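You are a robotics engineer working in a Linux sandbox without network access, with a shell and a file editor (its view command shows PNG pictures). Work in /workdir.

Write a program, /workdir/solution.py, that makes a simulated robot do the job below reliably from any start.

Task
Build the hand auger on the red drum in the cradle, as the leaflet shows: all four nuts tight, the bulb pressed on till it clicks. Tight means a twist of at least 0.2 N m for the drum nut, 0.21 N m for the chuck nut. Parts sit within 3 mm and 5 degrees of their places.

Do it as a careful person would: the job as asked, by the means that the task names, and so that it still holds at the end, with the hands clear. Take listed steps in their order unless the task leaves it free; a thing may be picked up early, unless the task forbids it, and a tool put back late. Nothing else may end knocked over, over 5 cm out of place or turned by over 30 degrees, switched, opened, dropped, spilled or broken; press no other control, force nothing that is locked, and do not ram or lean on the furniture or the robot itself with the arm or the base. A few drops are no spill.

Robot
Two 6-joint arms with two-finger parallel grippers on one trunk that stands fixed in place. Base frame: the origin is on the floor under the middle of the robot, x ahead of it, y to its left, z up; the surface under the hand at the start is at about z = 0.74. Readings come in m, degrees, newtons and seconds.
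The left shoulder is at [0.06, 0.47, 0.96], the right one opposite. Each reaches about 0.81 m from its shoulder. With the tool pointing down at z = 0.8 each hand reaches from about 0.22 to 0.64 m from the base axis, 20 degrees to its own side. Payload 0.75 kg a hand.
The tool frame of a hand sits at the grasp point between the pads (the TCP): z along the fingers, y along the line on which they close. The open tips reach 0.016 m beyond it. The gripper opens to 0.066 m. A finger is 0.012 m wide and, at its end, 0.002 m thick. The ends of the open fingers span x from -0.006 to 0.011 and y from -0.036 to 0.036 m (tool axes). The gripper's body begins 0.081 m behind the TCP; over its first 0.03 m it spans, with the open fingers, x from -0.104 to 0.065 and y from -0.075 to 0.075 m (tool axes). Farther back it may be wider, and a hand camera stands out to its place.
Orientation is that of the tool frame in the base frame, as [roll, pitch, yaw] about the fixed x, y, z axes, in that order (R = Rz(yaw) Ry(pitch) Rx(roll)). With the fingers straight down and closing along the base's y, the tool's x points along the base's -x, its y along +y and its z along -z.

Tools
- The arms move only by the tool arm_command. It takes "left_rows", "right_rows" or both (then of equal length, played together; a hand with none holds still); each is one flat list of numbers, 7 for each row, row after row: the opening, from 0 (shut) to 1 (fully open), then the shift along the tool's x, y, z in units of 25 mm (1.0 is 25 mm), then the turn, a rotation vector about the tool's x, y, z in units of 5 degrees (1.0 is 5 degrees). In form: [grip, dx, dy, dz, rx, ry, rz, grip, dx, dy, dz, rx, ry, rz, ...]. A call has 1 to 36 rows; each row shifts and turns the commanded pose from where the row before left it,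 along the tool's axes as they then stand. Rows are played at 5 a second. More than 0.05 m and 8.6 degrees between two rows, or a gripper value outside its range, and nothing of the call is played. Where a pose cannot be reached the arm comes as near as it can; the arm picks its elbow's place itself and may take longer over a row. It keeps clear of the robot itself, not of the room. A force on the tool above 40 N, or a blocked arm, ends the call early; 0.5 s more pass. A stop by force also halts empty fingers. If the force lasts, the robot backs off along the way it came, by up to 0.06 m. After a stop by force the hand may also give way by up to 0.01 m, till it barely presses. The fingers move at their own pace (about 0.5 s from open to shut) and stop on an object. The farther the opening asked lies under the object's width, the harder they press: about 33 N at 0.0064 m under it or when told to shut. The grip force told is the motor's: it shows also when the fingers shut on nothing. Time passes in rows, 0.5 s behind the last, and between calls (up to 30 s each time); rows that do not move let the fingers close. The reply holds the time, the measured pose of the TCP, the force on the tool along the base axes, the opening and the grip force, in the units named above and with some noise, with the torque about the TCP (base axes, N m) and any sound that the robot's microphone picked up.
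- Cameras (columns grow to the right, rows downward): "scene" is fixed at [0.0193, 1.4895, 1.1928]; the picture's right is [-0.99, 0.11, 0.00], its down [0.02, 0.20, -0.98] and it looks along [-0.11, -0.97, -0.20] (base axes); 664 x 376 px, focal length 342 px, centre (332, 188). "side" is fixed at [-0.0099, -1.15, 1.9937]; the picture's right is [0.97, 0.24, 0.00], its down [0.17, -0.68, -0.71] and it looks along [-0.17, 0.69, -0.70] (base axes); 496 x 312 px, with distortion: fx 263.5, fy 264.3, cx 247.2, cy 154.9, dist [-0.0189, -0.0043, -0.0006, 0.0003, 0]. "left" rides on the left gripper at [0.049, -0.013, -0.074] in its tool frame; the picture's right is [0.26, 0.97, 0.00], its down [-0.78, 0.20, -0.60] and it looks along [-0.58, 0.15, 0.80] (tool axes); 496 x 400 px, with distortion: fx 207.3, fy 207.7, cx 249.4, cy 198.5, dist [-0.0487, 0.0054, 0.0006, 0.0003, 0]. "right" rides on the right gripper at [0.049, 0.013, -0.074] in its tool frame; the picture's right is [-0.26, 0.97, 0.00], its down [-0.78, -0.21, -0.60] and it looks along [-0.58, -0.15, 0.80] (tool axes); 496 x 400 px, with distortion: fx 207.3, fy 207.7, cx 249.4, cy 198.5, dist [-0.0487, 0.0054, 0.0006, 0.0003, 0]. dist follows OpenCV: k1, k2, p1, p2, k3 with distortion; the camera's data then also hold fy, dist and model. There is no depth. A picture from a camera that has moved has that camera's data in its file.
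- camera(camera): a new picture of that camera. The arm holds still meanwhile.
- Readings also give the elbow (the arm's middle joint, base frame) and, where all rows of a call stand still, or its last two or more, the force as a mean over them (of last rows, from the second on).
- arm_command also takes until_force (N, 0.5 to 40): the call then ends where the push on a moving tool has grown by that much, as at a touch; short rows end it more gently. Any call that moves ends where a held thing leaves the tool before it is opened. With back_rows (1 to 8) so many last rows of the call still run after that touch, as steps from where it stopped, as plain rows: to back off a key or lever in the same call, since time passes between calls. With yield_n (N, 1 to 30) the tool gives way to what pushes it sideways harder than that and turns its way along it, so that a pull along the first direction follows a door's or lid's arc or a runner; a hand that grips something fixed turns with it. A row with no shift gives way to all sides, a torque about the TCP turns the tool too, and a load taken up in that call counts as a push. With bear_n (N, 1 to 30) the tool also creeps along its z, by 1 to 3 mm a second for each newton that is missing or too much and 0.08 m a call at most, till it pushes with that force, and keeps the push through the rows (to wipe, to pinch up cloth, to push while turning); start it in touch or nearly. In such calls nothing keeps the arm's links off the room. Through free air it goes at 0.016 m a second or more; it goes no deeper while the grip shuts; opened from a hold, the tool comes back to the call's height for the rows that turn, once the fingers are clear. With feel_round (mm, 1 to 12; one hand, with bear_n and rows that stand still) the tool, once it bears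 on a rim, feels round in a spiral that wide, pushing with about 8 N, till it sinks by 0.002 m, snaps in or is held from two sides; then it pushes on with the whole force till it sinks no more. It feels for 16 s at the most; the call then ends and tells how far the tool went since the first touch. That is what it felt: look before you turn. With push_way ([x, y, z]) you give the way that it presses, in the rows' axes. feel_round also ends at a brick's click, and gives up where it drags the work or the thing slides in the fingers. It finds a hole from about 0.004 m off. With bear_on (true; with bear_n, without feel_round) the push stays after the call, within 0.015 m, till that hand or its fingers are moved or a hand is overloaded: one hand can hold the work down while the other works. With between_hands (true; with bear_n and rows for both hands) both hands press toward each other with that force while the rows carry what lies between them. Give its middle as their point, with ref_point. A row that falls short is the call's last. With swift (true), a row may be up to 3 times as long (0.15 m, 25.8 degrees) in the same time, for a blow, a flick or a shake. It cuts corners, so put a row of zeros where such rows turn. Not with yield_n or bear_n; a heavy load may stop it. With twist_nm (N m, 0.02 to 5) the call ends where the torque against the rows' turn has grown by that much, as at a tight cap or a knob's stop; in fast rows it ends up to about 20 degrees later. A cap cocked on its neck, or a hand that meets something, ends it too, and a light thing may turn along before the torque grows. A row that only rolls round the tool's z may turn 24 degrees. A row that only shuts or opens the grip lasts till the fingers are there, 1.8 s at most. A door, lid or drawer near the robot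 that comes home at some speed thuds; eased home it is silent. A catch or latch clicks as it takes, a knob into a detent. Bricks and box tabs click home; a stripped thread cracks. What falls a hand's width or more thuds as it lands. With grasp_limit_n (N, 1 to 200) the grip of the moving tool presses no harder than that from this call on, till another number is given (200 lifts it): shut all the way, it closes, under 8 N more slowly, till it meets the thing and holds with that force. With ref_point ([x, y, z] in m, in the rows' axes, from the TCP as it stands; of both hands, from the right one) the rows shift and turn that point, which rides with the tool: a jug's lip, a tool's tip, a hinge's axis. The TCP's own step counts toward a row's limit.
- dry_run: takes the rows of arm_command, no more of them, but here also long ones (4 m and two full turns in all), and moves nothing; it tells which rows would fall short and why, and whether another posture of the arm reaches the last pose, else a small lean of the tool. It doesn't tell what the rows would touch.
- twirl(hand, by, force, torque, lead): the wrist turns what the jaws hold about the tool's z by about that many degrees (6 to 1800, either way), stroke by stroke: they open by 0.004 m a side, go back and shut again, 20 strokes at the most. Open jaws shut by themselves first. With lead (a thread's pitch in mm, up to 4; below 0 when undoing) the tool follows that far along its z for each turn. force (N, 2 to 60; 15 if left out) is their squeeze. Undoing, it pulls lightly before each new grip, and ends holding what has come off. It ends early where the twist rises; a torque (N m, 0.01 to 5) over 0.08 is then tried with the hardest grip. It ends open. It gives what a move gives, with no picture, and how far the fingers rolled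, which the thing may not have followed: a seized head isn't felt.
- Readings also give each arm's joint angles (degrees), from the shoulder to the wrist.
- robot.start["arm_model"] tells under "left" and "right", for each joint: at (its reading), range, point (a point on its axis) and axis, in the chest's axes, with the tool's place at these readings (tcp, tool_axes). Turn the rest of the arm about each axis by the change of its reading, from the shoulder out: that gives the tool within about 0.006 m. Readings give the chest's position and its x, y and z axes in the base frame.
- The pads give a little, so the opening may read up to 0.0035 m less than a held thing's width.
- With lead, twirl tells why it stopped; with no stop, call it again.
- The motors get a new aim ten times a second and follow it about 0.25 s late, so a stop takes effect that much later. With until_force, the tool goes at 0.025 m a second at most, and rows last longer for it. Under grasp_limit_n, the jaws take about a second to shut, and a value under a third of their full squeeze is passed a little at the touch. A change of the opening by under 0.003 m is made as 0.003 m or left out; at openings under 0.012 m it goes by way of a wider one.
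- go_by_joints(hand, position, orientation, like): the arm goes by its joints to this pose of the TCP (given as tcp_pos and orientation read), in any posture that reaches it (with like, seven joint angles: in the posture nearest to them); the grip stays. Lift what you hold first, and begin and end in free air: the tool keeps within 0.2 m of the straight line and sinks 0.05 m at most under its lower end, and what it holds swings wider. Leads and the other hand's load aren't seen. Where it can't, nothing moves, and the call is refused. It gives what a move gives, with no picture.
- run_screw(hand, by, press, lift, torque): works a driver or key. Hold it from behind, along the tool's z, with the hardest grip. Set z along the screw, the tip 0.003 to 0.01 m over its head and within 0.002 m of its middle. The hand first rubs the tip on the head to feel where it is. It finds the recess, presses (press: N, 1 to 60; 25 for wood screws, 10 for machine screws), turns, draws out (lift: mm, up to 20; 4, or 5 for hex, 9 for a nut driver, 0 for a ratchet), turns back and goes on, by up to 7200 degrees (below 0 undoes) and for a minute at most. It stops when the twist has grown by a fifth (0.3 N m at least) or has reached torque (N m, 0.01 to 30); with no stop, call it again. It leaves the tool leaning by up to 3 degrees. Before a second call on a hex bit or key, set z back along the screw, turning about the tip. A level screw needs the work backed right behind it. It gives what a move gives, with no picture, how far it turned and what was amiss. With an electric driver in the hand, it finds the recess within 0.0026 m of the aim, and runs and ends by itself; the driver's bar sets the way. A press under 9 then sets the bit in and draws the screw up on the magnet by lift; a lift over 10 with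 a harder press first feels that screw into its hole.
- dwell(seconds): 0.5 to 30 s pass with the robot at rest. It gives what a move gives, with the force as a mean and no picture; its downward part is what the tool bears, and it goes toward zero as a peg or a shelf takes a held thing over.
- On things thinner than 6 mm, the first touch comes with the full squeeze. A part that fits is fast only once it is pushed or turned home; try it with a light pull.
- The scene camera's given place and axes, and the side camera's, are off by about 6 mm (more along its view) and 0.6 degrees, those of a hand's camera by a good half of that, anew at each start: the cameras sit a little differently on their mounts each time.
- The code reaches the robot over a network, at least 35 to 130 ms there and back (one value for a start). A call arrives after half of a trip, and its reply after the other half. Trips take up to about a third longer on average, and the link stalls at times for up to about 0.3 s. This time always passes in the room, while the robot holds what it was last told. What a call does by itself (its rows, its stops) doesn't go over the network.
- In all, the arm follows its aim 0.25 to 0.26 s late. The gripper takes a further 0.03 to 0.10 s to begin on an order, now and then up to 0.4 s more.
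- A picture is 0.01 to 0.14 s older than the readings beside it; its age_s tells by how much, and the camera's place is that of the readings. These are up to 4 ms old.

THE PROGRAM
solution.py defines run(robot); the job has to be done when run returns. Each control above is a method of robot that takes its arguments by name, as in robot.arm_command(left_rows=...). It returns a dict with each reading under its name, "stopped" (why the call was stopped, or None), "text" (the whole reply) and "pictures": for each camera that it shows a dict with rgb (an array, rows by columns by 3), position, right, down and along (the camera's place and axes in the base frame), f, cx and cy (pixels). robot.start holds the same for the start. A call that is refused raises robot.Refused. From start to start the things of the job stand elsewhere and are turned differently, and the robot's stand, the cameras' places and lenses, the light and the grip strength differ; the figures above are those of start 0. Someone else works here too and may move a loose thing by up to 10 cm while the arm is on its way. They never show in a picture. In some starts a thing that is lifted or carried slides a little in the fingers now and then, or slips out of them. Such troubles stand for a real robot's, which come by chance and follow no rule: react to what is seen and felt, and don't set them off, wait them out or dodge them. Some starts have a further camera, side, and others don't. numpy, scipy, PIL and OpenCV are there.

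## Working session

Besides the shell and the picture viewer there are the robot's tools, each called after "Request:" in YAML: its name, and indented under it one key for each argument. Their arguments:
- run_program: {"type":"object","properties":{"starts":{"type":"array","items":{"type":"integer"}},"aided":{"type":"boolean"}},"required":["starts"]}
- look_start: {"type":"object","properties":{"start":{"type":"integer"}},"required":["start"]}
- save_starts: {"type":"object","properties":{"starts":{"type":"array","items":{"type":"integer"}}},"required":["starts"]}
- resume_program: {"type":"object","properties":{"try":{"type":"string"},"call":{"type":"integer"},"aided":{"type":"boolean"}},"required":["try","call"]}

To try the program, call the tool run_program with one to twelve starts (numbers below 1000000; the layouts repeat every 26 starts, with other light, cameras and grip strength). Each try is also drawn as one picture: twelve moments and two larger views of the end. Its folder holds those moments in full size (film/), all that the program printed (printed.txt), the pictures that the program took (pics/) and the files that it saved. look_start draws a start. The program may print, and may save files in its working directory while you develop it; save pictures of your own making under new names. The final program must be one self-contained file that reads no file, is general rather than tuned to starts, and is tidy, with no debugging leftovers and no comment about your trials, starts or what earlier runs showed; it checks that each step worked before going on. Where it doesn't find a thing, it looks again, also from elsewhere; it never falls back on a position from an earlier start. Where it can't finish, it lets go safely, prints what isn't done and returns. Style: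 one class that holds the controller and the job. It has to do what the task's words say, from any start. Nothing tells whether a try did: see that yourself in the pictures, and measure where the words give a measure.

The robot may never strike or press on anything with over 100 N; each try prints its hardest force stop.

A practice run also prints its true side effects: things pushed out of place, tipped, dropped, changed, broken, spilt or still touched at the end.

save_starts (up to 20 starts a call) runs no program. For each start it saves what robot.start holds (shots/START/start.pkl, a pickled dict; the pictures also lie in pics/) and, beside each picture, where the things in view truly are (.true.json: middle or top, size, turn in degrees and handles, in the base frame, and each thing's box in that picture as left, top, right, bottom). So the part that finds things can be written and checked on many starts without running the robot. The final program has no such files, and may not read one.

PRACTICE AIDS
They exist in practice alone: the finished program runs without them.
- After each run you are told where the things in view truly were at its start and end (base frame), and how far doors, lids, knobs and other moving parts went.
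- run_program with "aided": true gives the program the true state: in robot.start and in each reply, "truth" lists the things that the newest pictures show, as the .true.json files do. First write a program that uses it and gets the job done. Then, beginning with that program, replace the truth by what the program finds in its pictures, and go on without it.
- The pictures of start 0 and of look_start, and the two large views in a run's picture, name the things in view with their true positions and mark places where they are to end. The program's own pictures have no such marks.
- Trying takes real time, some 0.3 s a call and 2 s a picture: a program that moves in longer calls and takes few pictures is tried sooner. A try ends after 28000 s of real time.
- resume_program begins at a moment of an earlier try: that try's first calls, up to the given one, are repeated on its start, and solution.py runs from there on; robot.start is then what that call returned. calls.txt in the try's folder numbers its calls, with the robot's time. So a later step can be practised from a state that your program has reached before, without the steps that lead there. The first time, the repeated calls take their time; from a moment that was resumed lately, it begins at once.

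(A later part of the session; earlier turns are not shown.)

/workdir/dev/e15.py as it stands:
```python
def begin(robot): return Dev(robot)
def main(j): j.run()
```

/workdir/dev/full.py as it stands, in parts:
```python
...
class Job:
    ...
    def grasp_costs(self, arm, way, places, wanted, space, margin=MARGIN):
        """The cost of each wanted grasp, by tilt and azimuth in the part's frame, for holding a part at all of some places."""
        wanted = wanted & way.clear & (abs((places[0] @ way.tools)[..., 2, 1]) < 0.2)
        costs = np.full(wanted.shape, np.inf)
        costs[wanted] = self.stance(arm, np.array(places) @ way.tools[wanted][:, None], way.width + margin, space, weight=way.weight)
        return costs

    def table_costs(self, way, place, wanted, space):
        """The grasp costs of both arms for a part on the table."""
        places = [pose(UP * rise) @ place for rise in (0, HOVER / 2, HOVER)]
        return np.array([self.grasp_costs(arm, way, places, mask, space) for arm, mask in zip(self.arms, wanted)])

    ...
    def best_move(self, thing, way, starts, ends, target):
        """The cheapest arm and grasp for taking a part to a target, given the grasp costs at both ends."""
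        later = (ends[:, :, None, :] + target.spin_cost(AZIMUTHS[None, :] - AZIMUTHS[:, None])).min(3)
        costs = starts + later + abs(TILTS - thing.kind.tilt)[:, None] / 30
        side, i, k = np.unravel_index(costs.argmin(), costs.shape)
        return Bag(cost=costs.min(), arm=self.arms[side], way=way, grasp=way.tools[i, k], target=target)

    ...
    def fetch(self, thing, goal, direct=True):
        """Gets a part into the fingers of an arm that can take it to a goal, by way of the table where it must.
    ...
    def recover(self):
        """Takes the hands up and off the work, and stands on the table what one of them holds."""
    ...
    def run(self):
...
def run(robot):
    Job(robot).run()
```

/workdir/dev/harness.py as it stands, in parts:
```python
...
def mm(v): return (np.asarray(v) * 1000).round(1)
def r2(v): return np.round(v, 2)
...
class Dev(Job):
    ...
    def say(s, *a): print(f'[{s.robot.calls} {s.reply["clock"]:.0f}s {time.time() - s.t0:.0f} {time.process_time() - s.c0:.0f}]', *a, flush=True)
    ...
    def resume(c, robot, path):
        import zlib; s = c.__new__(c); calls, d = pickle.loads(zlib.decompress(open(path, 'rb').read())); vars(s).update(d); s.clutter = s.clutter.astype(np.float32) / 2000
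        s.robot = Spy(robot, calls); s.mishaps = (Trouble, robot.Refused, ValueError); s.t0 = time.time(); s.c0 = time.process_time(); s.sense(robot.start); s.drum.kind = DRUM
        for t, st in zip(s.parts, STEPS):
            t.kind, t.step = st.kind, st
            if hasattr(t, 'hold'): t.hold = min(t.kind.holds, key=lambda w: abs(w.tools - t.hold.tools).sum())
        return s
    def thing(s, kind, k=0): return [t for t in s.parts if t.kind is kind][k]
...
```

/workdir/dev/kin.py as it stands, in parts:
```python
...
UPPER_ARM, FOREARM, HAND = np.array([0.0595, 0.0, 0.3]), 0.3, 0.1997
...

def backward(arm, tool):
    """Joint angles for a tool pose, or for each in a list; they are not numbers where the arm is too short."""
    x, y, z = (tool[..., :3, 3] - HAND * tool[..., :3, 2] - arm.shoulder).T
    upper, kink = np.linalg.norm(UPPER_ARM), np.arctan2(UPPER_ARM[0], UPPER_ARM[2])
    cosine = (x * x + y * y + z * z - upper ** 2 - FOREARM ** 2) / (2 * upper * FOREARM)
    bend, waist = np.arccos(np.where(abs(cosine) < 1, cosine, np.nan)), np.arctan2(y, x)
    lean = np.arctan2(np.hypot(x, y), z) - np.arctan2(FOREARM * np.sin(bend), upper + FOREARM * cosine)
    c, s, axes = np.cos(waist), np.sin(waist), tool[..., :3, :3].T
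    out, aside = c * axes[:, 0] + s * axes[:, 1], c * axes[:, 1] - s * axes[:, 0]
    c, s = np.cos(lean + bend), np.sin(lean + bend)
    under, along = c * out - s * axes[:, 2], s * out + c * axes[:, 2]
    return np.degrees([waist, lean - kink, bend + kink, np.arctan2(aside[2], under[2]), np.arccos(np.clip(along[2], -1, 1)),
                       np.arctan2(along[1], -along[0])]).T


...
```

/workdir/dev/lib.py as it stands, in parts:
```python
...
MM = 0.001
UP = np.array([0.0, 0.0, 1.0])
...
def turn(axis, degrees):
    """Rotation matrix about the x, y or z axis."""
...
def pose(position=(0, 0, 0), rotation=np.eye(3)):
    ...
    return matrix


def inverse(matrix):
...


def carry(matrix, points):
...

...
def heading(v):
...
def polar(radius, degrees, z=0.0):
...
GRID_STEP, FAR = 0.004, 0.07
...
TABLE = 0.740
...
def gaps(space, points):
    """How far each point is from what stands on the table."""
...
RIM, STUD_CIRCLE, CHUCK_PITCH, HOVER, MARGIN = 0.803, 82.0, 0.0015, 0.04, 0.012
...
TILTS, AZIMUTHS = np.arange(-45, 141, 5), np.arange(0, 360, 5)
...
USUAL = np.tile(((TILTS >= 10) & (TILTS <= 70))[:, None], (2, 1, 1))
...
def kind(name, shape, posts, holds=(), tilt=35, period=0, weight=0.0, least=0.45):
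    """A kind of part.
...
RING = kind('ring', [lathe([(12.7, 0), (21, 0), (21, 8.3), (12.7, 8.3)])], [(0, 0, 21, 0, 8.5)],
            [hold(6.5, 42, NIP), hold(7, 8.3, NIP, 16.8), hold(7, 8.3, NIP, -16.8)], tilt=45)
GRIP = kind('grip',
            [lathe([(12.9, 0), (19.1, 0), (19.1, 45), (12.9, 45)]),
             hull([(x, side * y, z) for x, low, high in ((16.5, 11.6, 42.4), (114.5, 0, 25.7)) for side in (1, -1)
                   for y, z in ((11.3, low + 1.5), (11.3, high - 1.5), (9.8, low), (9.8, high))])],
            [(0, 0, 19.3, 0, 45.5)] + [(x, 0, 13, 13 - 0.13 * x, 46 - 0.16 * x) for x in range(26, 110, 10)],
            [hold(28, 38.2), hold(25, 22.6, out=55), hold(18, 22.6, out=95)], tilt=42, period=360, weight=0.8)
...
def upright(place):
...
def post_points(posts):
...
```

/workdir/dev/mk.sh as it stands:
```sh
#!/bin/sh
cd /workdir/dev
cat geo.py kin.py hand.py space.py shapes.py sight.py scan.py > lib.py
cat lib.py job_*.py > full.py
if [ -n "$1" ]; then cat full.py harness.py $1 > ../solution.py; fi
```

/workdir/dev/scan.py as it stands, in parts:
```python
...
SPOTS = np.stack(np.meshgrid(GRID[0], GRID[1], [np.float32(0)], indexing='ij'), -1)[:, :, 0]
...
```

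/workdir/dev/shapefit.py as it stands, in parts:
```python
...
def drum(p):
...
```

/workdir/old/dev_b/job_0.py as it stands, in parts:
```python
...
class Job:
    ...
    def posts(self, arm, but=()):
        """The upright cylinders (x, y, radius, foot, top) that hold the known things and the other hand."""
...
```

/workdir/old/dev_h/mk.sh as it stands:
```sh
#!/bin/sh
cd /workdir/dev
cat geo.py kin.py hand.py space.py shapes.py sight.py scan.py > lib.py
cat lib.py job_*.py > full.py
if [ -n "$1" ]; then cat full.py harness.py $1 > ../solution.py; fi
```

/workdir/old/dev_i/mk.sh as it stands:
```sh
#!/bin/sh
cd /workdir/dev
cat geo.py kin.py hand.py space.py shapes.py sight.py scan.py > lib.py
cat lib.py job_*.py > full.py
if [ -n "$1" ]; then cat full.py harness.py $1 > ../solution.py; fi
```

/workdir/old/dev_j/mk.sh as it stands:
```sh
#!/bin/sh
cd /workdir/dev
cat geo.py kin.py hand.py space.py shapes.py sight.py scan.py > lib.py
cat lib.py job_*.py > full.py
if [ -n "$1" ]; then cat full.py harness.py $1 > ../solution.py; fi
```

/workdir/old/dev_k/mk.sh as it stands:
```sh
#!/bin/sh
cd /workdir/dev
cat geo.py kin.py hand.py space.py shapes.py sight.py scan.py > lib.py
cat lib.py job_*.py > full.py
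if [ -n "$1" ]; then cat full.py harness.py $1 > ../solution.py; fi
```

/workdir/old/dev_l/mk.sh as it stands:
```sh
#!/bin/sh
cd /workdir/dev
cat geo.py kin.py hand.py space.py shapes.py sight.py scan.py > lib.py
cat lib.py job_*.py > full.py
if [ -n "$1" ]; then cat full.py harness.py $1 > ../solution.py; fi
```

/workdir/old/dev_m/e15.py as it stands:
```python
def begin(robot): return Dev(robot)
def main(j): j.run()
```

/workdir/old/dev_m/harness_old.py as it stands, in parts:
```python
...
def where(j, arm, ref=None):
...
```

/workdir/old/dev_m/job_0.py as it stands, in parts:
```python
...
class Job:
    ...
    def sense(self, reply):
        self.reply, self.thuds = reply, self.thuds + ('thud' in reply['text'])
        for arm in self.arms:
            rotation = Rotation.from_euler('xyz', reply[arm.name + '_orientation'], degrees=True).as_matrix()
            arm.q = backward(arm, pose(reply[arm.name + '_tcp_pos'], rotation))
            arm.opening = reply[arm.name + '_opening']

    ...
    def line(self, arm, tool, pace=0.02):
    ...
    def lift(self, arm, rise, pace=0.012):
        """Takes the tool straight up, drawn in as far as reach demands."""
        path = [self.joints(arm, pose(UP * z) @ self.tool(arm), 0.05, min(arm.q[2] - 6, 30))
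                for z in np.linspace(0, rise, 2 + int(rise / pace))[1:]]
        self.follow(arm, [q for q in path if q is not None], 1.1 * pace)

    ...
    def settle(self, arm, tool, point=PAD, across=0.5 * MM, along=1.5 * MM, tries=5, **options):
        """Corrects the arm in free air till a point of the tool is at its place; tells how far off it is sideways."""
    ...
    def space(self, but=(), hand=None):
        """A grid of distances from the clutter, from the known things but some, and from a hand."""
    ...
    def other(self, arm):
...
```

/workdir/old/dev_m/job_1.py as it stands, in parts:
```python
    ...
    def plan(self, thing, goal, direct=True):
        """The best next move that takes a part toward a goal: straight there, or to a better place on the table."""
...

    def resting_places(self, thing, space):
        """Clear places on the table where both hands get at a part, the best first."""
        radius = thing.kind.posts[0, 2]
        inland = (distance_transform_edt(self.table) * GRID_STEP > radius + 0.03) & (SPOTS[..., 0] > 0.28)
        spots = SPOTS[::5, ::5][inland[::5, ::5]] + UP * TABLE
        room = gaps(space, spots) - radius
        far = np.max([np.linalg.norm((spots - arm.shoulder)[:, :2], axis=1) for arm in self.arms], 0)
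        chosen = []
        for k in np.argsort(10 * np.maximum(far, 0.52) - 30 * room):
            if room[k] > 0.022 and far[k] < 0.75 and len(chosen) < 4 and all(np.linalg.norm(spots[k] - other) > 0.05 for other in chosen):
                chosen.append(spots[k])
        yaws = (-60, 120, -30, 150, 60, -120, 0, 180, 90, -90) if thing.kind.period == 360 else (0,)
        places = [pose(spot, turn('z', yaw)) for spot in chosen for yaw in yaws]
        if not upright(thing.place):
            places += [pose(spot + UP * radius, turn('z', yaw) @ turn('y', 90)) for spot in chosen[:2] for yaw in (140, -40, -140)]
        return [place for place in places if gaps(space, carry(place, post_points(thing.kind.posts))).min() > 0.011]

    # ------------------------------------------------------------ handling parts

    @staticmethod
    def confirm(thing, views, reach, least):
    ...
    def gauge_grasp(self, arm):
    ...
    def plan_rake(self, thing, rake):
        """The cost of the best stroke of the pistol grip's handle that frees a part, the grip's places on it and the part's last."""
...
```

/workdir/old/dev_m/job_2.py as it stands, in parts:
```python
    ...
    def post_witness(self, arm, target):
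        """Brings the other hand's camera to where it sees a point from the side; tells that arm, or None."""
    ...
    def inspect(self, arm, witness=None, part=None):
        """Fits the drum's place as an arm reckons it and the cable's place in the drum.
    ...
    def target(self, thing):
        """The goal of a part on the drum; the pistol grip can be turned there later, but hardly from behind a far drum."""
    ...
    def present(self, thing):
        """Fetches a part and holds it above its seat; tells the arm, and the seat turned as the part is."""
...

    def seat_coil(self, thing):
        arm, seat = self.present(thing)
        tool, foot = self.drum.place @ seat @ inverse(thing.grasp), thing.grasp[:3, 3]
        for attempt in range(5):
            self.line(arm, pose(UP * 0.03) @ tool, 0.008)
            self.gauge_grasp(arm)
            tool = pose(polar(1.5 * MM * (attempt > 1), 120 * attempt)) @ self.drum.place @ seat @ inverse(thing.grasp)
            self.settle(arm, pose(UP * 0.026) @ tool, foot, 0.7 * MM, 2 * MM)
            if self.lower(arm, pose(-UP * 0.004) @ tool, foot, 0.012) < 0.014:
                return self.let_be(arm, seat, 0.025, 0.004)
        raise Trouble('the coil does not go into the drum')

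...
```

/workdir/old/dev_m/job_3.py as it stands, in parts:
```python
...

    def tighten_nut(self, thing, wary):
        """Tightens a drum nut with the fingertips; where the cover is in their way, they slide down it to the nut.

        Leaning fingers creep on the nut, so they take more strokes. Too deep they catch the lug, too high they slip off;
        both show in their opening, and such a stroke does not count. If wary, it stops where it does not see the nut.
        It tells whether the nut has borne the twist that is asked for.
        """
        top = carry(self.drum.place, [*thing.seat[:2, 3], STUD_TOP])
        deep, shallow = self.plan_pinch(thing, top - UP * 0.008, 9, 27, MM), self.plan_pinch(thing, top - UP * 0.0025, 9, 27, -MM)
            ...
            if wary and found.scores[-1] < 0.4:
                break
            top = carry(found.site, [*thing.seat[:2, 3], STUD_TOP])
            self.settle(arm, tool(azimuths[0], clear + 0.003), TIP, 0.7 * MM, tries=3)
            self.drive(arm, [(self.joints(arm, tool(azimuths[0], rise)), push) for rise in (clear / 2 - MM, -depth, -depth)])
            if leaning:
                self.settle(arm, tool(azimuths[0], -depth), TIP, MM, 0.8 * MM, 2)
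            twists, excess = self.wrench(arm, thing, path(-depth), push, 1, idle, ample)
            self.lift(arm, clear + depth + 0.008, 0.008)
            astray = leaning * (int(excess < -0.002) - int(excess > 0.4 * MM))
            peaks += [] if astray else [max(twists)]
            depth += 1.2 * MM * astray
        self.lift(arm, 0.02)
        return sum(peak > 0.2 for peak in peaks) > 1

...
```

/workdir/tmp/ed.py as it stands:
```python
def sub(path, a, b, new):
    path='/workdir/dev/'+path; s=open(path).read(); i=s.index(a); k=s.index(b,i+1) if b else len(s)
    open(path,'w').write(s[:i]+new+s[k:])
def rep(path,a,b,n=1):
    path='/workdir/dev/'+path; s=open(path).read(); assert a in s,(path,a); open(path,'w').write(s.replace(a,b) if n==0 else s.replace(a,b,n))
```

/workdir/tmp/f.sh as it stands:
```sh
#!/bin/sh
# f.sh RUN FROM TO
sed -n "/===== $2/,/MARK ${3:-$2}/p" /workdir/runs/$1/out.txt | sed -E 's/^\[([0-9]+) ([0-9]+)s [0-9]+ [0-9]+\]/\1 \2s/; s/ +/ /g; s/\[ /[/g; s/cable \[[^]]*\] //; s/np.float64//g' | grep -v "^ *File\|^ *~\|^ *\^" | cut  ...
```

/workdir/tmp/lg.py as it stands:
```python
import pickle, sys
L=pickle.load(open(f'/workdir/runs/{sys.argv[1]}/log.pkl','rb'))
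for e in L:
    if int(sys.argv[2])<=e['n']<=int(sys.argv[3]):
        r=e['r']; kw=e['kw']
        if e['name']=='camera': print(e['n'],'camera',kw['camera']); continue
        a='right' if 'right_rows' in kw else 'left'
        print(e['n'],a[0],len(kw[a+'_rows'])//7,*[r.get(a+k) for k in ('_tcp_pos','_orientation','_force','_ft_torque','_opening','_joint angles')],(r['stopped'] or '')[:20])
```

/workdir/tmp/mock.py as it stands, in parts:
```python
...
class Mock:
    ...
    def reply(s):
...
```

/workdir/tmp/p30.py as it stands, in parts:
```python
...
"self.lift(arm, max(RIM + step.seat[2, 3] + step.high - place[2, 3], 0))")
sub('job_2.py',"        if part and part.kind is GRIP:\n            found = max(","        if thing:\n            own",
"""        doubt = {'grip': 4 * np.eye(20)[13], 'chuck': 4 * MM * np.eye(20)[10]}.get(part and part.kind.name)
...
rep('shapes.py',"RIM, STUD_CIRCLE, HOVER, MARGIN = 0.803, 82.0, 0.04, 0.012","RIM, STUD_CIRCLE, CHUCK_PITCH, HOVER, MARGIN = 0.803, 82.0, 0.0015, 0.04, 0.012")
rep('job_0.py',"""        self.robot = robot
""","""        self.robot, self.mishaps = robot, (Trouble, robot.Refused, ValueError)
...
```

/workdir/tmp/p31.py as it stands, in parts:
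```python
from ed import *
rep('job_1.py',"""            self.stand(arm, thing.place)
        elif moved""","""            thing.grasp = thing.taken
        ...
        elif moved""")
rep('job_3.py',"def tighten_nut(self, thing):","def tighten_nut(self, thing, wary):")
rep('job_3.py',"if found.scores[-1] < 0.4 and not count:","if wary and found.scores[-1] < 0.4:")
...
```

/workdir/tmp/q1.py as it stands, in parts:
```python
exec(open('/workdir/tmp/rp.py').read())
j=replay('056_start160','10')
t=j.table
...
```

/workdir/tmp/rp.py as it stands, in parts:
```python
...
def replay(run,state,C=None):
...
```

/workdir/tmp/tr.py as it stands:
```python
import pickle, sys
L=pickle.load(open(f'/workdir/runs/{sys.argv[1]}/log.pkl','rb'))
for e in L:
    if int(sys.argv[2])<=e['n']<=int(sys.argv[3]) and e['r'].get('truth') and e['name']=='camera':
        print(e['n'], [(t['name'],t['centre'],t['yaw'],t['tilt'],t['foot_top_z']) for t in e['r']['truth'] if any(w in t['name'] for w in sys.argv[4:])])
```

```bash
cd /workdir; python3 tmp/lg.py 056_start172 448 470 | cut -c1-200; python3 tmp/tr.py 056_start172 449 470 'auger drum' cradle cover| cut -c1-330; for s in 170 174 180; do grep -B2 -A1 stopped runs/056_start$s/out.txt | sed -E 's/ +/ /g' | cut -c1-170; done; sh tmp/f.sh 056_start172 17 17 200 | head -50
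```

```text
448 l 7 [0.614, 0.0692, 0.8573] [-146.4, 40.9, 160.8] [19.1, -9.0, -6.3] [-0.05, 0.25, -0.2] 0.0329 [28.2, 52.6, 0.0, 59.3, 52.6, 35.5, -39.2] 
449 camera left
450 l 2 [0.6149, 0.0687, 0.8591] [-146.2, 40.9, 161.2] [-4.8, 2.5, -4.4] [-0.06, 0.05, 0.0] 0.0329 [28.2, 52.5, 0.0, 59.1, 52.5, 35.5, -38.9] 
451 l 6 [0.615, 0.0718, 0.8353] [-146.6, 40.4, 161.3] [-3.8, 0.8, 5.6] [0.0, 0.2, -0.19] 0.0331 [28.0, 54.6, 0.0, 59.6, 54.6, 34.0, -41.5] 
452 l 3 [0.6131, 0.0684, 0.8354] [-146.3, 40.5, 161.4] [3.3, -3.2, 8.1] [-0.01, 0.16, -0.29] 0.0248 [28.3, 54.6, 0.0, 59.7, 54.9, 33.8, -41.6] 
453 l 2 [0.6138, 0.0679, 0.8359] [-146.1, 40.5, 157.5] [-17.1, 5.9, 5.1] [-0.06, -0.08, 0.46] 0.0248 [27.5, 56.3, 0.0, 56.1, 54.7, 38.6, -43.4] 
454 l 1 [0.6143, 0.0666, 0.8365] [-146.0, 40.8, 153.0] [-17.1, 5.8, 5.1] [-0.03, -0.06, 0.49] 0.0248 [26.6, 58.7, 0.0, 51.4, 54.2, 44.0, -45.4] 
455 l 1 [0.615, 0.0655, 0.8374] [-145.8, 41.1, 148.8] [-16.9, 4.2, 5.2] [0.03, -0.11, 0.68] 0.0248 [25.8, 61.5, 0.0, 45.8, 53.5, 49.4, -46.6] 
456 l 1 [0.6157, 0.0643, 0.8381] [-146.0, 41.5, 143.7] [-19.7, 6.1, 5.2] [-0.03, -0.13, 0.39] 0.0248 [25.2, 65.3, 0.0, 38.0, 52.4, 55.8, -47.2] 
457 l 2 [0.6188, 0.0677, 0.8373] [-146.6, 42.0, 142.8] [-2.0, -0.8, 4.9] [-0.04, 0.11, -0.12] 0.0326 [24.7, 66.0, 0.0, 36.8, 52.1, 56.5, -47.8] 
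458 l 6 [0.6167, 0.0676, 0.8404] [-146.9, 40.5, 142.9] [4.7, -7.7, -16.3] [-0.11, -0.46, 0.56] 0.0313 [25.0, 65.6, 0.0, 36.3, 50.3, 57.4, -45.2] 
459 l 8 [0.6167, 0.0675, 0.8405] [-147.2, 40.6, 143.0] [-23.1, 8.2, -1.6] [-0.12, -0.32, 0.3] 0.032 [25.1, 65.2, 0.0, 37.1, 50.2, 56.7, -45.3] stopped in row 3 (le
460 camera left
461 l 3 [0.6158, 0.0682, 0.847] [-143.4, 37.4, 151.7] [-23.0, 10.3, 2.3] [-0.11, -0.18, 0.27] 0.0328 [25.5, 61.9, 0.0, 42.5, 50.8, 53.1, -39.3] stopped in row 3 (le
462 l 3 [0.6161, 0.0701, 0.8654] [-143.4, 37.1, 155.8] [24.4, -9.7, -5.2] [-0.07, 0.22, -0.21] 0.0328 [26.0, 57.5, 0.0, 47.5, 49.9, 49.4, -36.0] 
463 l 2 [0.615, 0.0706, 0.864] [-145.2, 37.3, 157.1] [21.5, -9.8, -5.1] [0.0, 0.19, -0.22] 0.0328 [26.7, 55.5, 0.0, 51.2, 48.6, 45.6, -34.9] 
464 l 4 [0.6144, 0.074, 0.8352] [-146.4, 40.3, 161.9] [9.0, -3.4, 4.1] [0.0, 0.19, -0.19] 0.0329 [27.9, 54.1, 0.0, 60.6, 55.2, 33.6, -41.9] 
465 l 3 [0.6128, 0.0714, 0.8357] [-146.1, 40.3, 161.9] [7.0, -5.5, 3.9] [-0.01, 0.0, 0.03] 0.0248 [28.1, 54.1, 0.0, 60.7, 55.5, 33.6, -41.9] 
466 l 2 [0.6131, 0.0712, 0.8365] [-146.0, 40.3, 158.3] [-12.7, 2.6, 2.2] [-0.06, -0.15, 0.64] 0.0248 [27.3, 55.5, 0.0, 57.7, 55.2, 37.8, -43.8] 
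467 l 2 [0.6151, 0.0748, 0.837] [-146.4, 40.7, 157.7] [-7.0, 4.0, 4.0] [-0.09, -0.13, 0.34] 0.0329 [26.9, 55.5, 0.0, 57.5, 55.3, 38.2, -44.7] 
468 l 6 [0.6146, 0.0745, 0.8626] [-145.9, 40.6, 158.1] [0.3, -0.8, -5.7] [-0.07, -0.16, 0.24] 0.0328 [26.9, 53.0, 0.0, 57.5, 53.1, 39.8, -41.3] 
469 l 3 [0.6138, 0.0716, 0.8654] [-146.4, 41.0, 161.0] [19.6, -9.0, -5.6] [-0.06, 0.22, -0.21] 0.0328 [28.0, 51.4, 0.0, 60.0, 52.2, 35.7, -38.8] 
470 camera left
449 [('drum cover', [0.519, 0.062, 0.866], 30.0, 0, [0.802, 0.93]), ('auger drum', [0.538, 0.051, 0.787], -90.0, 0, [0.752, 0.822])]
460 [('drum cover', [0.516, 0.061, 0.867], 32.0, 1, [0.801, 0.934]), ('auger drum', [0.537, 0.051, 0.789], -88.0, 1, [0.752, 0.825])]
470 [('drum cover', [0.518, 0.061, 0.866], 32.0, 0, [0.802, 0.93]), ('auger drum', [0.537, 0.051, 0.787], -88.0, 0, [0.752, 0.822])]
[421 1228s 1915 210] wrench [0.18 0.24 0.22 0.35 0.27 0.14] idle [-0.1 -0.03] 0.0243
[424 1232s 1918 210] inspect [ 2.4 -0.6 0.6] [ 0. 0. -1.9] cable [0. 0.] [0.93 0. 0.87] seat 3.2 ([0.608, 0.197, 0.814], -7.0, 0)
 [437] stopped: stopped in row 1 (left hand): the held thing left the tool; the commanded pose is now the measured o
[438 1246s 1939 211] wrench [0.31 0.38 0.32 0.14 0.34 0. ] idle [-0.1 -0.03] 0.023
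[483 1408s 2426 472] plan pinch 1.89 left 0 [ -0. -27.] lean -21
[492 1423s 2435 473] inspect [2.8 0.6 0.5] [ 0. -0. -0.2] cable [0. 0.] [0.98 0. 0.8 ] seat 2.8 ([0.558, 0.15, 0.814], 142.0, 0)
 [498] stopped: stopped in row 2 (left hand): the held thing left the tool; the commanded pose is now the measured o
[499 1432s 2444 473] wrench [0.] idle [-0.07 -0.05] 0.033
[534 1306s 2136 181] wrench [0.42 0.46 0.66] idle [-0.13 -0.1 ] 0.0262
[537 1310s 2140 181] inspect [ 1.5 -1.1 -0.7] [-0. 0.1 -1.7] cable [0. 0.] [0.95 0. 0.82] seat 4.5 ([0.558, -0.003, 0.814], 67.0, 0)
 [545] stopped: stopped in row 2 (right hand): the held thing left the tool; the commanded pose is now the measured 
[546 1320s 2153 182] wrench [0.] idle [-0.13 -0.1 ] 0.0262
1077 2386s ===== 17press_bulb bulb
1081 2397s find bulb moved [0. 2. 3.] 0.76 e[-0. 3. 3.]
1081 2397s plan bulb [384. 133. 743.] left cost 0.22 hold 0 tilt 40 az 75 direct
1083 2405s confirm True [0.7 2.3 -2. ] [0.69] e[0. 5. 1.]
1085 2407s confirm True [-0. 3.2 -2. ] [0.66 0.57] e[0. 8. -1.]
1090 2413s grasp 2.8 0.59 open 0.02 23.4 lean [0.5 0.4] e[1. 5. -1.]
1093 2426s grasp 0.6 0.74 open 0.02 24.3 lean [0.7 0.1] e[4. 3. -1.]
1093 2426s bring az -39 q [-42. 26. 66. -1. 45. -6.] turned -115
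1096 2432s grasp 0.3 0.73 open 0.02 24.2 lean [0.2 -0.3] e[4. 3. -1.]
1098 2432s inspect [1.8 -0.6 0.4] [0.1 0.1 -1.8] part [0.3 -0.2 -1.3] [0.1 0.4 -0.1] wit [2.2 0.2 -0.5] [0.64 0.87 0.73 0.75 0.35 0.83]
1102 2439s lower [-0. -0.3 -1.3] -> [-0.6 0. -2.5] foot z 173.9 F [2.6, -3.3, 6.3]
1104 2441s grasp 1.4 0.79 open 0.02 23.6 lean [0.1 0.4] e[2. 4. 1.]
1106 2441s inspect [0.5 -0.1 -0. ] [0. 0.2 -1.8] part [0.2 -0. -0.6] [0.2 -0.1 -0.1] wit [0.5 1. -1.3] [0.61 0.51 0.8 0.75 0.36 0.88]
1114 2453s lower [0.1 -0.4 -1.2] -> [-0.5 0.6 -3.7] foot z 174.6 F [2.5, -2.0, 5.9]
1116 2454s grasp 0.4 0.83 open 0.02 23.6 lean [0.1 0.3] e[1. 5. -0.]
1118 2454s inspect [0.4 -0.2 -0. ] [-0. 0.2 -1.7] part [0.1 0. -0.3] [0. -0. -0.] wit [0.1 1. -1.3] [0.63 0.75 0.85 0.73 0.6 0.89]
1125 2465s lower [-0. -0.1 -1.6] -> [-0.2 -0.3 0.1] foot z 170.8 F [2.4, -2.8, 5.2]
1128 2469s bear False [0.6 -0.6 1.9]
1134 2481s inspect [-0.2 0.1 1.9] [-0.1 0.1 -1.8] [0.76 0.94 0.9 ] seat 167.5 ([0.526, 0.049, 0.995], 50.0, 0)
1138 2490s inspect [0.8 -0.7 1.2] [-0.1 0.1 -1.6] wit [1. 1. 0.4] [0.61 0. 0.84 0.76 0.83 0.54] seat 168.6 ([0.526, 0.049, 0.995], 50.0, 0)
 [1144] heard: snap
1145 2501s bear True [1.1 -1.9 1.1]
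1146 2502s MARK 17
```

```bash
cd /workdir/tmp; cp -r ../dev ../old/dev_n 2>/dev/null; cat > p1.py <<'E'
exec(open('ed.py').read())
rep('kin.py','''def backward(arm, tool):
    """Joint angles for a tool pose, or for each in a list; they are not numbers where the arm is too short."""''',
'''def backward(arm, tool, beyond=np.nan):
    """Joint angles for a tool pose, or for each in a list; where the arm is too short, its bend is the one given."""''')
rep('kin.py','''    bend, waist = np.arccos(np.where(abs(cosine) < 1, cosine, np.nan)), np.arctan2(y, x)
    lean = np.arctan2(np.hypot(x, y), z) - np.arctan2(FOREARM * np.sin(bend), upper + FOREARM * cosine)''',
'''    bend, waist = np.where(abs(cosine) < 1, np.arccos(np.clip(cosine, -1, 1)), beyond), np.arctan2(y, x)
    lean = np.arctan2(np.hypot(x, y), z) - np.arctan2(FOREARM * np.sin(bend), upper + FOREARM * np.cos(bend))''')
rep('job_0.py',"pose(reply[arm.name + '_tcp_pos'], rotation))","pose(reply[arm.name + '_tcp_pos'], rotation), 0.0)")
rep('job_0.py',"0.05, min(arm.q[2] - 6, 30))","0.05, np.clip(arm.q[2] - 6, 20, 30))")
sub('job_1.py','''        radius = thing.kind.posts[0, 2]
        inland''','''        room = gaps(space, spots) - radius''','''        radius, spots = thing.kind.posts[0, 2], SPOTS[::5, ::5].reshape(-1, 3) + UP * TABLE
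        inland = distance_transform_edt(self.table)[..., None] * GRID_STEP
        spots = spots[(gaps(inland, spots) > radius + 0.03) & (spots[:, 0] > 0.28)]
''')
rep('job_1.py','''        return [place for place in places if gaps(space, carry(place, post_points(thing.kind.posts))).min() > 0.011]''',
'''        bodies = [carry(place, post_points(thing.kind.posts)) for place in places]
        return [place for place, body in zip(places, bodies) if gaps(space, body).min() > 0.011 and gaps(inland, body).min() > 0.008]''')
sub('job_2.py','''    def seat_coil(self, thing):''','''            self.settle(arm, pose(UP * 0.026)''','''    def seat_coil(self, thing):
        """Lays the coil into the drum; a hand that cannot see the drum, or has missed it, is watched by the other."""
        arm, seat = self.present(thing)
        site, foot = self.drum.place, thing.grasp[:3, 3]
        for attempt in range(5):
            self.line(arm, pose(UP * 0.03) @ site @ seat @ inverse(thing.grasp), 0.008)
            self.gauge_grasp(arm)
            if attempt or self.tool(arm)[2, 2] > -0.7:
                site = self.inspect(arm, self.post_witness(arm, site[:3, 3] + UP * 0.045)).site
            tool = pose(polar(2 * MM * (attempt > 1), 120 * attempt)) @ site @ seat @ inverse(thing.grasp)
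''')
rep('job_3.py','''            self.lift(arm, clear + depth + 0.008, 0.008)
''','''            self.unhook(arm, clear + depth + 0.008, tool(azimuths[0], -depth))
''')
rep('job_3.py','''    def tighten_nut(self, thing, wary):''','''    def unhook(self, arm, rise, entry):
        """Lifts the open fingers off a nut; if one is caught under the lug, they first go back to where they came in."""
        height = self.tool(arm)[2, 3]
        self.lift(arm, rise, 0.008)
        if self.tool(arm)[2, 3] < height + 0.35 * rise:
            self.line(arm, entry, 0.008)
            self.lift(arm, rise, 0.008)

    def tighten_nut(self, thing, wary):''')
E
python3 p1.py; cd ..; sh dev/mk.sh e15.py; grep -n "^SPOTS" dev/scan.py; cat > tmp/q2.py <<'E'
exec(open('/workdir/tmp/rp.py').read())
j=replay('056_start166','01')
c=j.parts[0]; c.place=pose([.542,.089,.739])
sp=j.space([c]); print([mm(p[:3,3]) for p in j.resting_places(c,sp)])
r=j.plan(c,j.target(c))
j=replay('056_start160','10')
g=j.thing(GRIP); sp=j.space([g]); print([(tuple(mm(p[:2,3])),round(heading(p[:3,0]))) for p in j.resting_places(g,sp)])
ring=j.thing(RING); cost,places,end=j.plan_rake(ring,g)
goal=j.goal(g,places[0],0.0,0.03); goal.places+=places[1:]
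r=j.plan(g,goal); print(heading(r.target.place[:3,0]))
E
python3 tmp/q2.py; cat dev/e16.py
```

```text
11:SPOTS = np.stack(np.meshgrid(GRID[0], GRID[1], [np.float32(0)], indexing='ij'), -1)[:, :, 0]
[]
[124 0s 1 1] plan coil [542.  89. 739.] left cost 10.03 hold 0 tilt 70 az -15 direct
[((np.float64(340.0), np.float64(40.0)), 0), ((np.float64(400.0), np.float64(40.0)), -30), ((np.float64(400.0), np.float64(40.0)), 90), ((np.float64(340.0), np.float64(180.0)), -30), ((np.float64(340.0), np.float64(180.0)), 60), ((np.float64(340.0), np.float64(180.0)), 0), ((np.float64(340.0), np.float64(180.0)), 90), ((np.float64(520.0), np.float64(-40.0)), -60), ((np.float64(520.0), np.float64(-40.0)), -30), ((np.float64(520.0), np.float64(-40.0)), 150), ((np.float64(520.0), np.float64(-40.0)), 0)]
[701 0s 6 6]   plan rake 1.02 7 [606.6 -55.5 743.3] [90, 90] end [606.6 140.  742.3]
[701 0s 8 7] plan grip [ 649. -132.  740.] right cost 33.86 hold 0 tilt 40 az 12 ('via', array([520., -40., 740.]), array([0., 0., 1.]))
-59.99999999999999
def begin(robot):
    j = Dev.resume(robot, '/workdir/runs/050_start62/state_01.pkl'); return j
def torques(j, arm):
    force, torque = (np.array(j.reply[arm.name + n]) for n in ('_force', '_ft_torque'))
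    slope = jacobian(arm, arm.q, (0, 0, -HAND))
    return -np.r_[np.degrees(slope[:3, :3]).T @ force, slope[3:, 3:].T @ torque]
def main(j):
    arm = j.arms[0]; arm.grip = 0.0; j.reckon(arm)
    def show(tag): j.say(tag, 'q', arm.q[:3].round(2), 'aim-q', (arm.aim - arm.q)[:3].round(2), 'tau', torques(j, arm)[:3].round(2), 'F', j.reply['left_force'], 'z', j.reply['left_tcp_pos'][2], (j.reply['stopped'] or '')[:70])
    show('start'); q0 = arm.q.copy(); a = arm.aim.copy()
    for k in range(16):
        a[1] -= 0.6
        ok = j.play(arm, [a.copy()] * 2); show(f'up{k}')
        if not ok: a = arm.aim.copy(); break
    # elbow up a little, then the shoulder again
    a = arm.aim.copy()
    for k in range(4):
        a[2] -= 1.5; a[4] += 1.5
        ok = j.play(arm, [a.copy()] * 2); show(f'el{k}')
        if not ok: a = arm.aim.copy()
    for k in range(10):
        a[1] -= 0.8
        ok = j.play(arm, [a.copy()] * 2); show(f'up{k}')
        if not ok: a = arm.aim.copy()
```

```bash
cd /workdir/tmp; cat > p2.py <<'E'
exec(open('ed.py').read())
sub('job_1.py','''    def resting_places(self, thing, space):''','''    # ------------------------------------------------------------ handling parts''','''    def resting_places(self, thing, space):
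        """Clear places, all within the table's edge, where both hands get at a part, the best first."""
        radius, body = thing.kind.posts[0, 2], post_points(thing.kind.posts)
        inland, spots = distance_transform_edt(self.table)[..., None] * GRID_STEP, SPOTS[::5, ::5].reshape(-1, 3) + UP * TABLE
        room, far = gaps(space, spots) - radius, np.max([np.linalg.norm((spots - arm.shoulder)[:, :2], axis=1) for arm in self.arms], 0)
        fit_for_use = (room > 0.022) & (far < 0.75) & (gaps(inland, spots) > radius + 0.03) & (spots[:, 0] > 0.28)
        spots = spots[fit_for_use][np.argsort((10 * np.maximum(far, 0.52) - 30 * room)[fit_for_use])]
        yaws = (-60, 120, -30, 150, 60, -120, 0, 180, 90, -90) if thing.kind.period == 360 else (0,)
        ways, ranked = [(pose(rotation=turn('z', yaw)), range(4)) for yaw in yaws], []
        if not upright(thing.place):
            ways += [(pose(UP * radius, turn('z', yaw) @ turn('y', 90)), range(4, 6)) for yaw in (140, -40, -140)]
        for rest, ranks in ways:
            points = spots[:, None] + carry(rest, body)
            left = spots[(gaps(space, points).min(1) > 0.011) & (gaps(inland, points).min(1) > 0.008)]
            for rank in ranks:
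                ranked += [(rank, pose(spot) @ rest) for spot in left[:1]]
                left = left[np.linalg.norm(left - left[:1], axis=1) > 0.05]
        return [place for _, place in sorted(ranked, key=lambda pair: pair[0])]

''')
E
python3 p2.py; cd ..; sh dev/mk.sh e15.py; python3 tmp/q2.py | sed 's/np.float64//g'
```

```text
[]
[124 0s 1 1] plan coil [542.  89. 739.] left cost 10.03 hold 0 tilt 70 az -15 direct
[(((520.0), (-40.0)), -60), (((420.0), (80.0)), 120), (((380.0), (40.0)), -30), (((420.0), (20.0)), 150), (((380.0), (40.0)), 60), (((420.0), (100.0)), -120), (((340.0), (40.0)), 0), (((420.0), (20.0)), 180), (((400.0), (40.0)), 90), (((540.0), (-60.0)), -90), (((420.0), (80.0)), -60), (((380.0), (180.0)), 120), (((340.0), (180.0)), -30), (((520.0), (-40.0)), 150), (((340.0), (180.0)), 60), (((600.0), (-40.0)), -120), (((340.0), (180.0)), 0), (((600.0), (-40.0)), 180), (((340.0), (180.0)), 90), (((420.0), (100.0)), -90), (((380.0), (180.0)), -60), (((420.0), (140.0)), 120), (((520.0), (-40.0)), -30), (((420.0), (120.0)), 150), (((560.0), (-60.0)), 60), (((640.0), (0.0)), -120), (((520.0), (-40.0)), 0), (((420.0), (160.0)), 180), (((420.0), (100.0)), 90), (((400.0), (180.0)), -90), (((580.0), (-40.0)), -60), (((540.0), (-100.0)), 120), (((580.0), (-40.0)), -30), (((420.0), (180.0)), 150), (((400.0), (180.0)), 60), (((580.0), (-40.0)), 0), (((400.0), (180.0)), 90), (((600.0), (-40.0)), -90)]
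[701 0s 7 7]   plan rake 1.02 7 [606.6 -55.5 743.3] [90, 90] end [606.6 140.  742.3]
[701 0s 10 10] plan grip [ 649. -132.  740.] right cost 32.69 hold 0 tilt 35 az 27 ('via', array([420.,  20., 740.]), array([0., 0., 1.]))
180.0
```

```bash
cd /workdir; cat > tmp/q3.py <<'E'
exec(open('/workdir/tmp/rp.py').read())
j=replay('056_start160','10')
print([(t.kind.name, mm(t.place[:2,3]).round()) for t in j.things])
g=j.thing(GRIP); sp=j.space([g]); ring=j.thing(RING); cost,places,end=j.plan_rake(ring,g)
goal=j.goal(g,places[0],0.0,0.03); goal.places+=places[1:]
holds=g.kind.holds
ends = np.array([j.grasp_costs(arm, holds[0], goal.places, USUAL[0], sp, 0.004) for arm in j.arms])
def feas(c): return [(s,int(TILTS[i]),list(AZIMUTHS[c[s,i]<np.inf].astype(int))) for s in (0,1) for i in range(len(TILTS)) if (c[s,i]<np.inf).any()]
print('ends',feas(ends))
starts=[j.table_costs(way,g.place,[True,True],sp) for way in holds]
for s in starts: print('start',[(a,b,min(c),max(c)) for a,b,c in feas(s)])
for place in j.resting_places(g,sp)[:24]+[pose([.34,.04,.74],turn('z',150))]:
    rest=j.goal(g,place,0.0,HOVER)
    on=j.best_move(g,holds[0],j.table_costs(holds[0],place,USUAL,sp),ends,goal)
    mv=[j.best_move(g,way,st,j.table_costs(way,place,(st<np.inf).any(2,keepdims=True),sp),rest).cost for way,st in zip(holds,starts)]
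    print(mm(place[:2,3]),round(heading(place[:3,0])),r2(on.cost),r2(mv))
E
python3 tmp/q3.py | sed 's/np.float64//g; s/np.int64//g; s/[()]//g' | cut -c1-900
```

```text
['drum', array[528.,  96.], 'coil', array[528.,  96.], 'cover', array[528.,  96.], 'nut', array[610.,  95.], 'nut', array[487., 167.], 'nut', array[487.,  24.], 'ring', array[607.,  90.], 'grip', array[ 649., -132.], 'collet', array[364., 110.], 'chuck', array[311., -46.], 'bulb', array[ 504., -153.]]
[701 0s 7 7]   plan rake 1.02 7 [606.6 -55.5 743.3] [90, 90] end [606.6 140.  742.3]
ends [1, 50, [330], 1, 55, [330, 335], 1, 60, [330, 335], 1, 65, [330, 335]]
start [1, -45, 0, 15, 1, -40, 10, 15, 1, -35, 10, 20, 1, -30, 10, 355, 1, -25, 10, 355, 1, 25, 170, 200, 1, 30, 155, 205, 1, 35, 160, 200, 1, 40, 165, 195, 1, 45, 165, 195]
start [1, -45, 355, 355, 1, -40, 0, 355, 1, -35, 355, 355, 1, -30, 355, 355, 1, -25, 355, 355, 1, -20, 355, 355, 1, 10, 170, 190, 1, 15, 175, 185, 1, 20, 175, 185, 1, 25, 175, 185, 1, 30, 175, 185, 1, 35, 175, 185, 1, 40, 175, 185, 1, 45, 175, 175, 1, 50, 175, 175]
start [1, -15, 355, 355, 1, 0, 10, 350, 1, 5, 170, 190, 1, 10, 170, 190, 1, 15, 175, 175]
[520. -40.] -60 inf [1.86  inf  inf]
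[420.  80.] 120 inf [inf inf inf]
[380.  40.] -30 inf [3.33  inf  inf]
[420.  20.] 150 inf [1.01 4.59  inf]
[380.  40.] 60 2.92 [inf inf inf]
[420. 100.] -120 inf [0.77 0.61 1.97]
[340.  40.] 0 inf [inf inf inf]
[420.  20.] 180 inf [0.69 0.82 1.91]
[400.  40.] 90 5.97 [inf inf inf]
[540. -60.] -90 inf [1.06 2.68  inf]
[420.  80.] -60 inf [inf inf inf]
[380. 180.] 120 inf [inf inf inf]
[340. 180.] -30 inf [inf inf inf]
[520. -40.] 150 inf [inf inf inf]
[340. 180.] 60 inf [inf inf inf]
[600. -40.] -120 inf [0.86 0.78 2.65]
[340. 180.] 0 inf [inf inf inf]
[600. -40.] 180 inf [1.24 2.49 4.6 ]
[340. 180.] 90 4.03 [inf inf inf]
[420. 100.] -90 inf [ inf 2.   3.32]
[380. 180.] -60 inf [inf inf inf]
[420. 140.] 120 inf [inf inf inf]
[520. -40.] -30 inf [inf inf inf]
[420. 120.] 150 inf [inf inf inf]
[340.  40.] 150 3.86 [1.08 2.01 3.21]
```

```bash
cd /workdir; cat > tmp/q4.py <<'E'
exec(open('/workdir/tmp/rp.py').read())
for st in ('10','03','00'):
    j=replay('056_start160',st); print(st)
    g=j.thing(GRIP); ring=j.thing(RING); cost,places,end=j.plan_rake(ring,g)
    if cost==np.inf: continue
    goal=j.goal(g,places[0],0.0,0.03); goal.places+=places[1:]
    for k in range(5):
        r=j.plan(g,goal); print('   yaw',round(heading(r.target.place[:3,0])))
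        if r.target is goal or r.cost==np.inf: break
        g.place=r.target.place
E
python3 tmp/q4.py | sed 's/np.float64//g; s/np.int64//g; s/[()]//g' | cut -c1-300
```

```text
10
[701 0s 9 9]   plan rake 1.02 7 [606.6 -55.5 743.3] [90, 90] end [606.6 140.  742.3]
[701 0s 13 13] plan grip [ 649. -132.  740.] right cost 32.69 hold 0 tilt 35 az 27 'via', array[420.,  20., 740.], array[0., 0., 1.]
   yaw 180
[701 0s 22 22] plan grip [420.  20. 740.] left cost 6.06 hold 0 tilt 15 az -15 'via', array[380.,  40., 740.], array[0., 0., 1.]
   yaw 60
[701 0s 23 23] plan grip [380.  40. 740.] right cost 2.92 hold 0 tilt 50 az 30 direct
   yaw 90
03
[170 0s 6 6]   plan rake 1.02 7 [606.6 -55.5 743.3] [90, 90] end [606.6 140.  742.3]
[170 0s 8 8] plan grip [ 649. -132.  740.] right cost 32.68 hold 0 tilt 35 az 32 'via', array[440.,  20., 740.], array[0., 0., 1.]
   yaw 180
[170 0s 14 14] plan grip [440.  20. 740.] left cost 7.56 hold 2 tilt 35 az -5 'via', array[420., 120., 740.], array[0., 0., 1.]
   yaw 60
[170 0s 14 14] plan grip [420. 120. 740.] right cost 2.49 hold 0 tilt 50 az 30 direct
   yaw 90
00
[128 0s 4 4]   plan rake 2.7 7 [606.  -55.9 743.1] [90, 90] end [606.  139.6 742.1]
[128 0s 7 7] plan grip [ 649. -132.  740.] right cost 32.68 hold 0 tilt 35 az 32 'via', array[440.,  20., 740.], array[0., 0., 1.]
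   yaw 180
[128 0s 13 13] plan grip [440.  20. 740.] left cost 7.6 hold 2 tilt 35 az -5 'via', array[420., 120., 740.], array[0., 0., 1.]
   yaw 60
[128 0s 13 13] plan grip [420. 120. 740.] right cost 2.53 hold 0 tilt 50 az 30 direct
   yaw 90
```

```bash
cd /workdir; cat > dev/e17.py <<'E'
def begin(robot):
    for path, clock in (('056_start166/state_01', 290), ('056_start160/state_00', 281)):
        if abs(robot.start['clock'] - clock) < 4:
            j = Dev.resume(robot, f'/workdir/runs/{path}.pkl'); j.which = path; return j
def main(j):
    if '166' in j.which:
        j.count, j.upto = 2, 3; j.run()
    else:
        ring = j.thing(RING); arm = j.fetch(ring, j.target(ring)); j.say('got it'); j.recover()
E
sh dev/mk.sh e17.py; grep -m1 -n "^124\|^ *124" runs/056_start166/calls.txt; grep -m1 "^ *128" runs/056_start160/calls.txt | cut -c1-100
```

```text
124:124 290.0 s arm_command
128 281.3 s camera
```

Request:
resume_program:
  try: "056_start166"
  call: 124
  aided: true

```text
start 166: the program ran to its end; ended at 360 s after 37 calls; force stops 0; side effects: none; picture: runs/057_start166/film.png
truly, at the start (base frame, m): cable coil middle [0.579, 0.143, 0.838], turned 10.0 degrees; drum cover middle [0.363, 0.145, 0.804], turned 13.0 degrees; thrust ring middle [0.594, -0.119, 0.744], turned 150.0 degrees; pistol grip middle [0.565, -0.301, 0.763], turned -55.0 degrees; cable collet middle [0.299, -0.382, 0.748], turned -72.0 degrees; drum nut middle [0.279, -0.114, 0.747], turned 40.0 degrees; drum nut middle [0.465, -0.34, 0.747], turned 137.0 degrees; drum nut middle [0.317, -0.042, 0.747], turned -75.0 degrees; chuck nut middle [0.471, -0.281, 0.758], turned -134.0 degrees; auger bulb middle [0.356, -0.451, 0.763], turned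 -36.0 degrees; auger drum middle [0.488, -0.1, 0.787], turned -90.0 degrees; auger parts board middle [0.348, -0.3, 0.749], turned -76.0 degrees; thick washer middle [0.357, -0.519, 0.758], turned -90.0 degrees; short sleeve middle [0.417, -0.519, 0.762], turned -90.0 degrees; thick washer middle [0.357, -0.573, 0.758], turned -90.0 degrees; short sleeve middle [0.417, -0.573, 0.762], turned -90.0 degrees
truly, at the end (base frame, m): cable coil middle [0.474, -0.101, 0.882], turned -1.0 degrees; drum cover middle [0.363, 0.145, 0.804], turned 13.0 degrees; thrust ring middle [0.306, 0.018, 0.744], turned 167.0 degrees; pistol grip middle [0.565, -0.301, 0.763], turned -55.0 degrees; cable collet middle [0.299, -0.382, 0.748], turned -72.0 degrees; drum nut middle [0.279, -0.114, 0.747], turned 40.0 degrees; drum nut middle [0.317, -0.042, 0.747], turned -75.0 degrees; chuck nut middle [0.471, -0.281, 0.758], turned -134.0 degrees; auger bulb middle [0.356, -0.451, 0.763], turned -36.0 degrees; thick washer middle [0.357, -0.519, 0.758], turned -90.0 degrees; thick washer middle [0.357, -0.573, 0.758], turned -90.0 degrees; short sleeve middle [0.417, -0.519, 0.762], turned -90.0 degrees; short sleeve middle [0.417, -0.573, 0.762], turned -90.0 degrees; thumb nut middle [0.357, -0.627, 0.756], turned -90.0 degrees; sleeve board middle [0.385, -0.6, 0.751], turned -90.0 degrees; long sleeve middle [0.417, -0.627, 0.766], turned -90.0 degrees
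steps done 3
```

Request:
resume_program:
  try: "056_start160"
  call: 128
  aided: true

```text
start 160: the program ran to its end; ended at 619 s after 141 calls; force stops 0; side effects: none; picture: runs/058_start160/film.png
truly, at the start (base frame, m): cable coil middle [0.582, 0.264, 0.838], turned 87.0 degrees; drum cover middle [0.404, 0.321, 0.804], turned -8.0 degrees; pistol grip middle [0.603, -0.148, 0.763], turned -153.0 degrees; cable collet middle [0.36, 0.115, 0.747], turned -37.0 degrees; drum nut middle [0.396, 0.064, 0.747], turned 136.0 degrees; drum nut middle [0.333, -0.176, 0.749], turned -163.0 degrees; drum nut middle [0.313, -0.113, 0.747], turned 128.0 degrees; chuck nut middle [0.306, -0.043, 0.758], turned 109.0 degrees; auger bulb middle [0.501, -0.148, 0.763], turned -137.0 degrees; auger parts board middle [0.4, -0.115, 0.749], turned -90.0 degrees; thick washer middle [0.407, -0.319, 0.758], turned -90.0 degrees; short sleeve middle [0.467, -0.319, 0.762], turned -90.0 degrees; thick washer middle [0.407, -0.373, 0.758], turned -90.0 degrees; auger drum middle [0.537, 0.1, 0.787], turned -90.0 degrees; short sleeve middle [0.467, -0.373, 0.762], turned -90.0 degrees; sleeve board middle [0.435, -0.4, 0.751], turned -90.0 degrees
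truly, at the end (base frame, m): cable coil middle [0.582, 0.264, 0.838], turned 87.0 degrees; drum cover middle [0.404, 0.321, 0.804], turned -8.0 degrees; thrust ring middle [0.34, 0.177, 0.744], turned 18.0 degrees; pistol grip middle [0.449, 0.17, 0.763], turned 59.0 degrees; drum nut middle [0.333, -0.176, 0.749], turned -163.0 degrees; drum nut middle [0.313, -0.113, 0.747], turned 128.0 degrees; chuck nut middle [0.306, -0.043, 0.758], turned 109.0 degrees; auger bulb middle [0.501, -0.148, 0.763], turned -137.0 degrees; thumb nut middle [0.407, -0.481, 0.756], turned -90.0 degrees; thumb nut middle [0.407, -0.427, 0.756], turned -90.0 degrees; thick washer middle [0.407, -0.373, 0.758], turned -90.0 degrees; long sleeve middle [0.467, -0.481, 0.766], turned -90.0 degrees; long sleeve middle [0.467, -0.427, 0.766], turned -90.0 degrees; sleeve board middle [0.435, -0.4, 0.751], turned -90.0 degrees; thick washer middle [0.407, -0.319, 0.758], turned -90.0 degrees; short sleeve middle [0.467, -0.373, 0.762], turned -90.0 degrees
steps done 1
```

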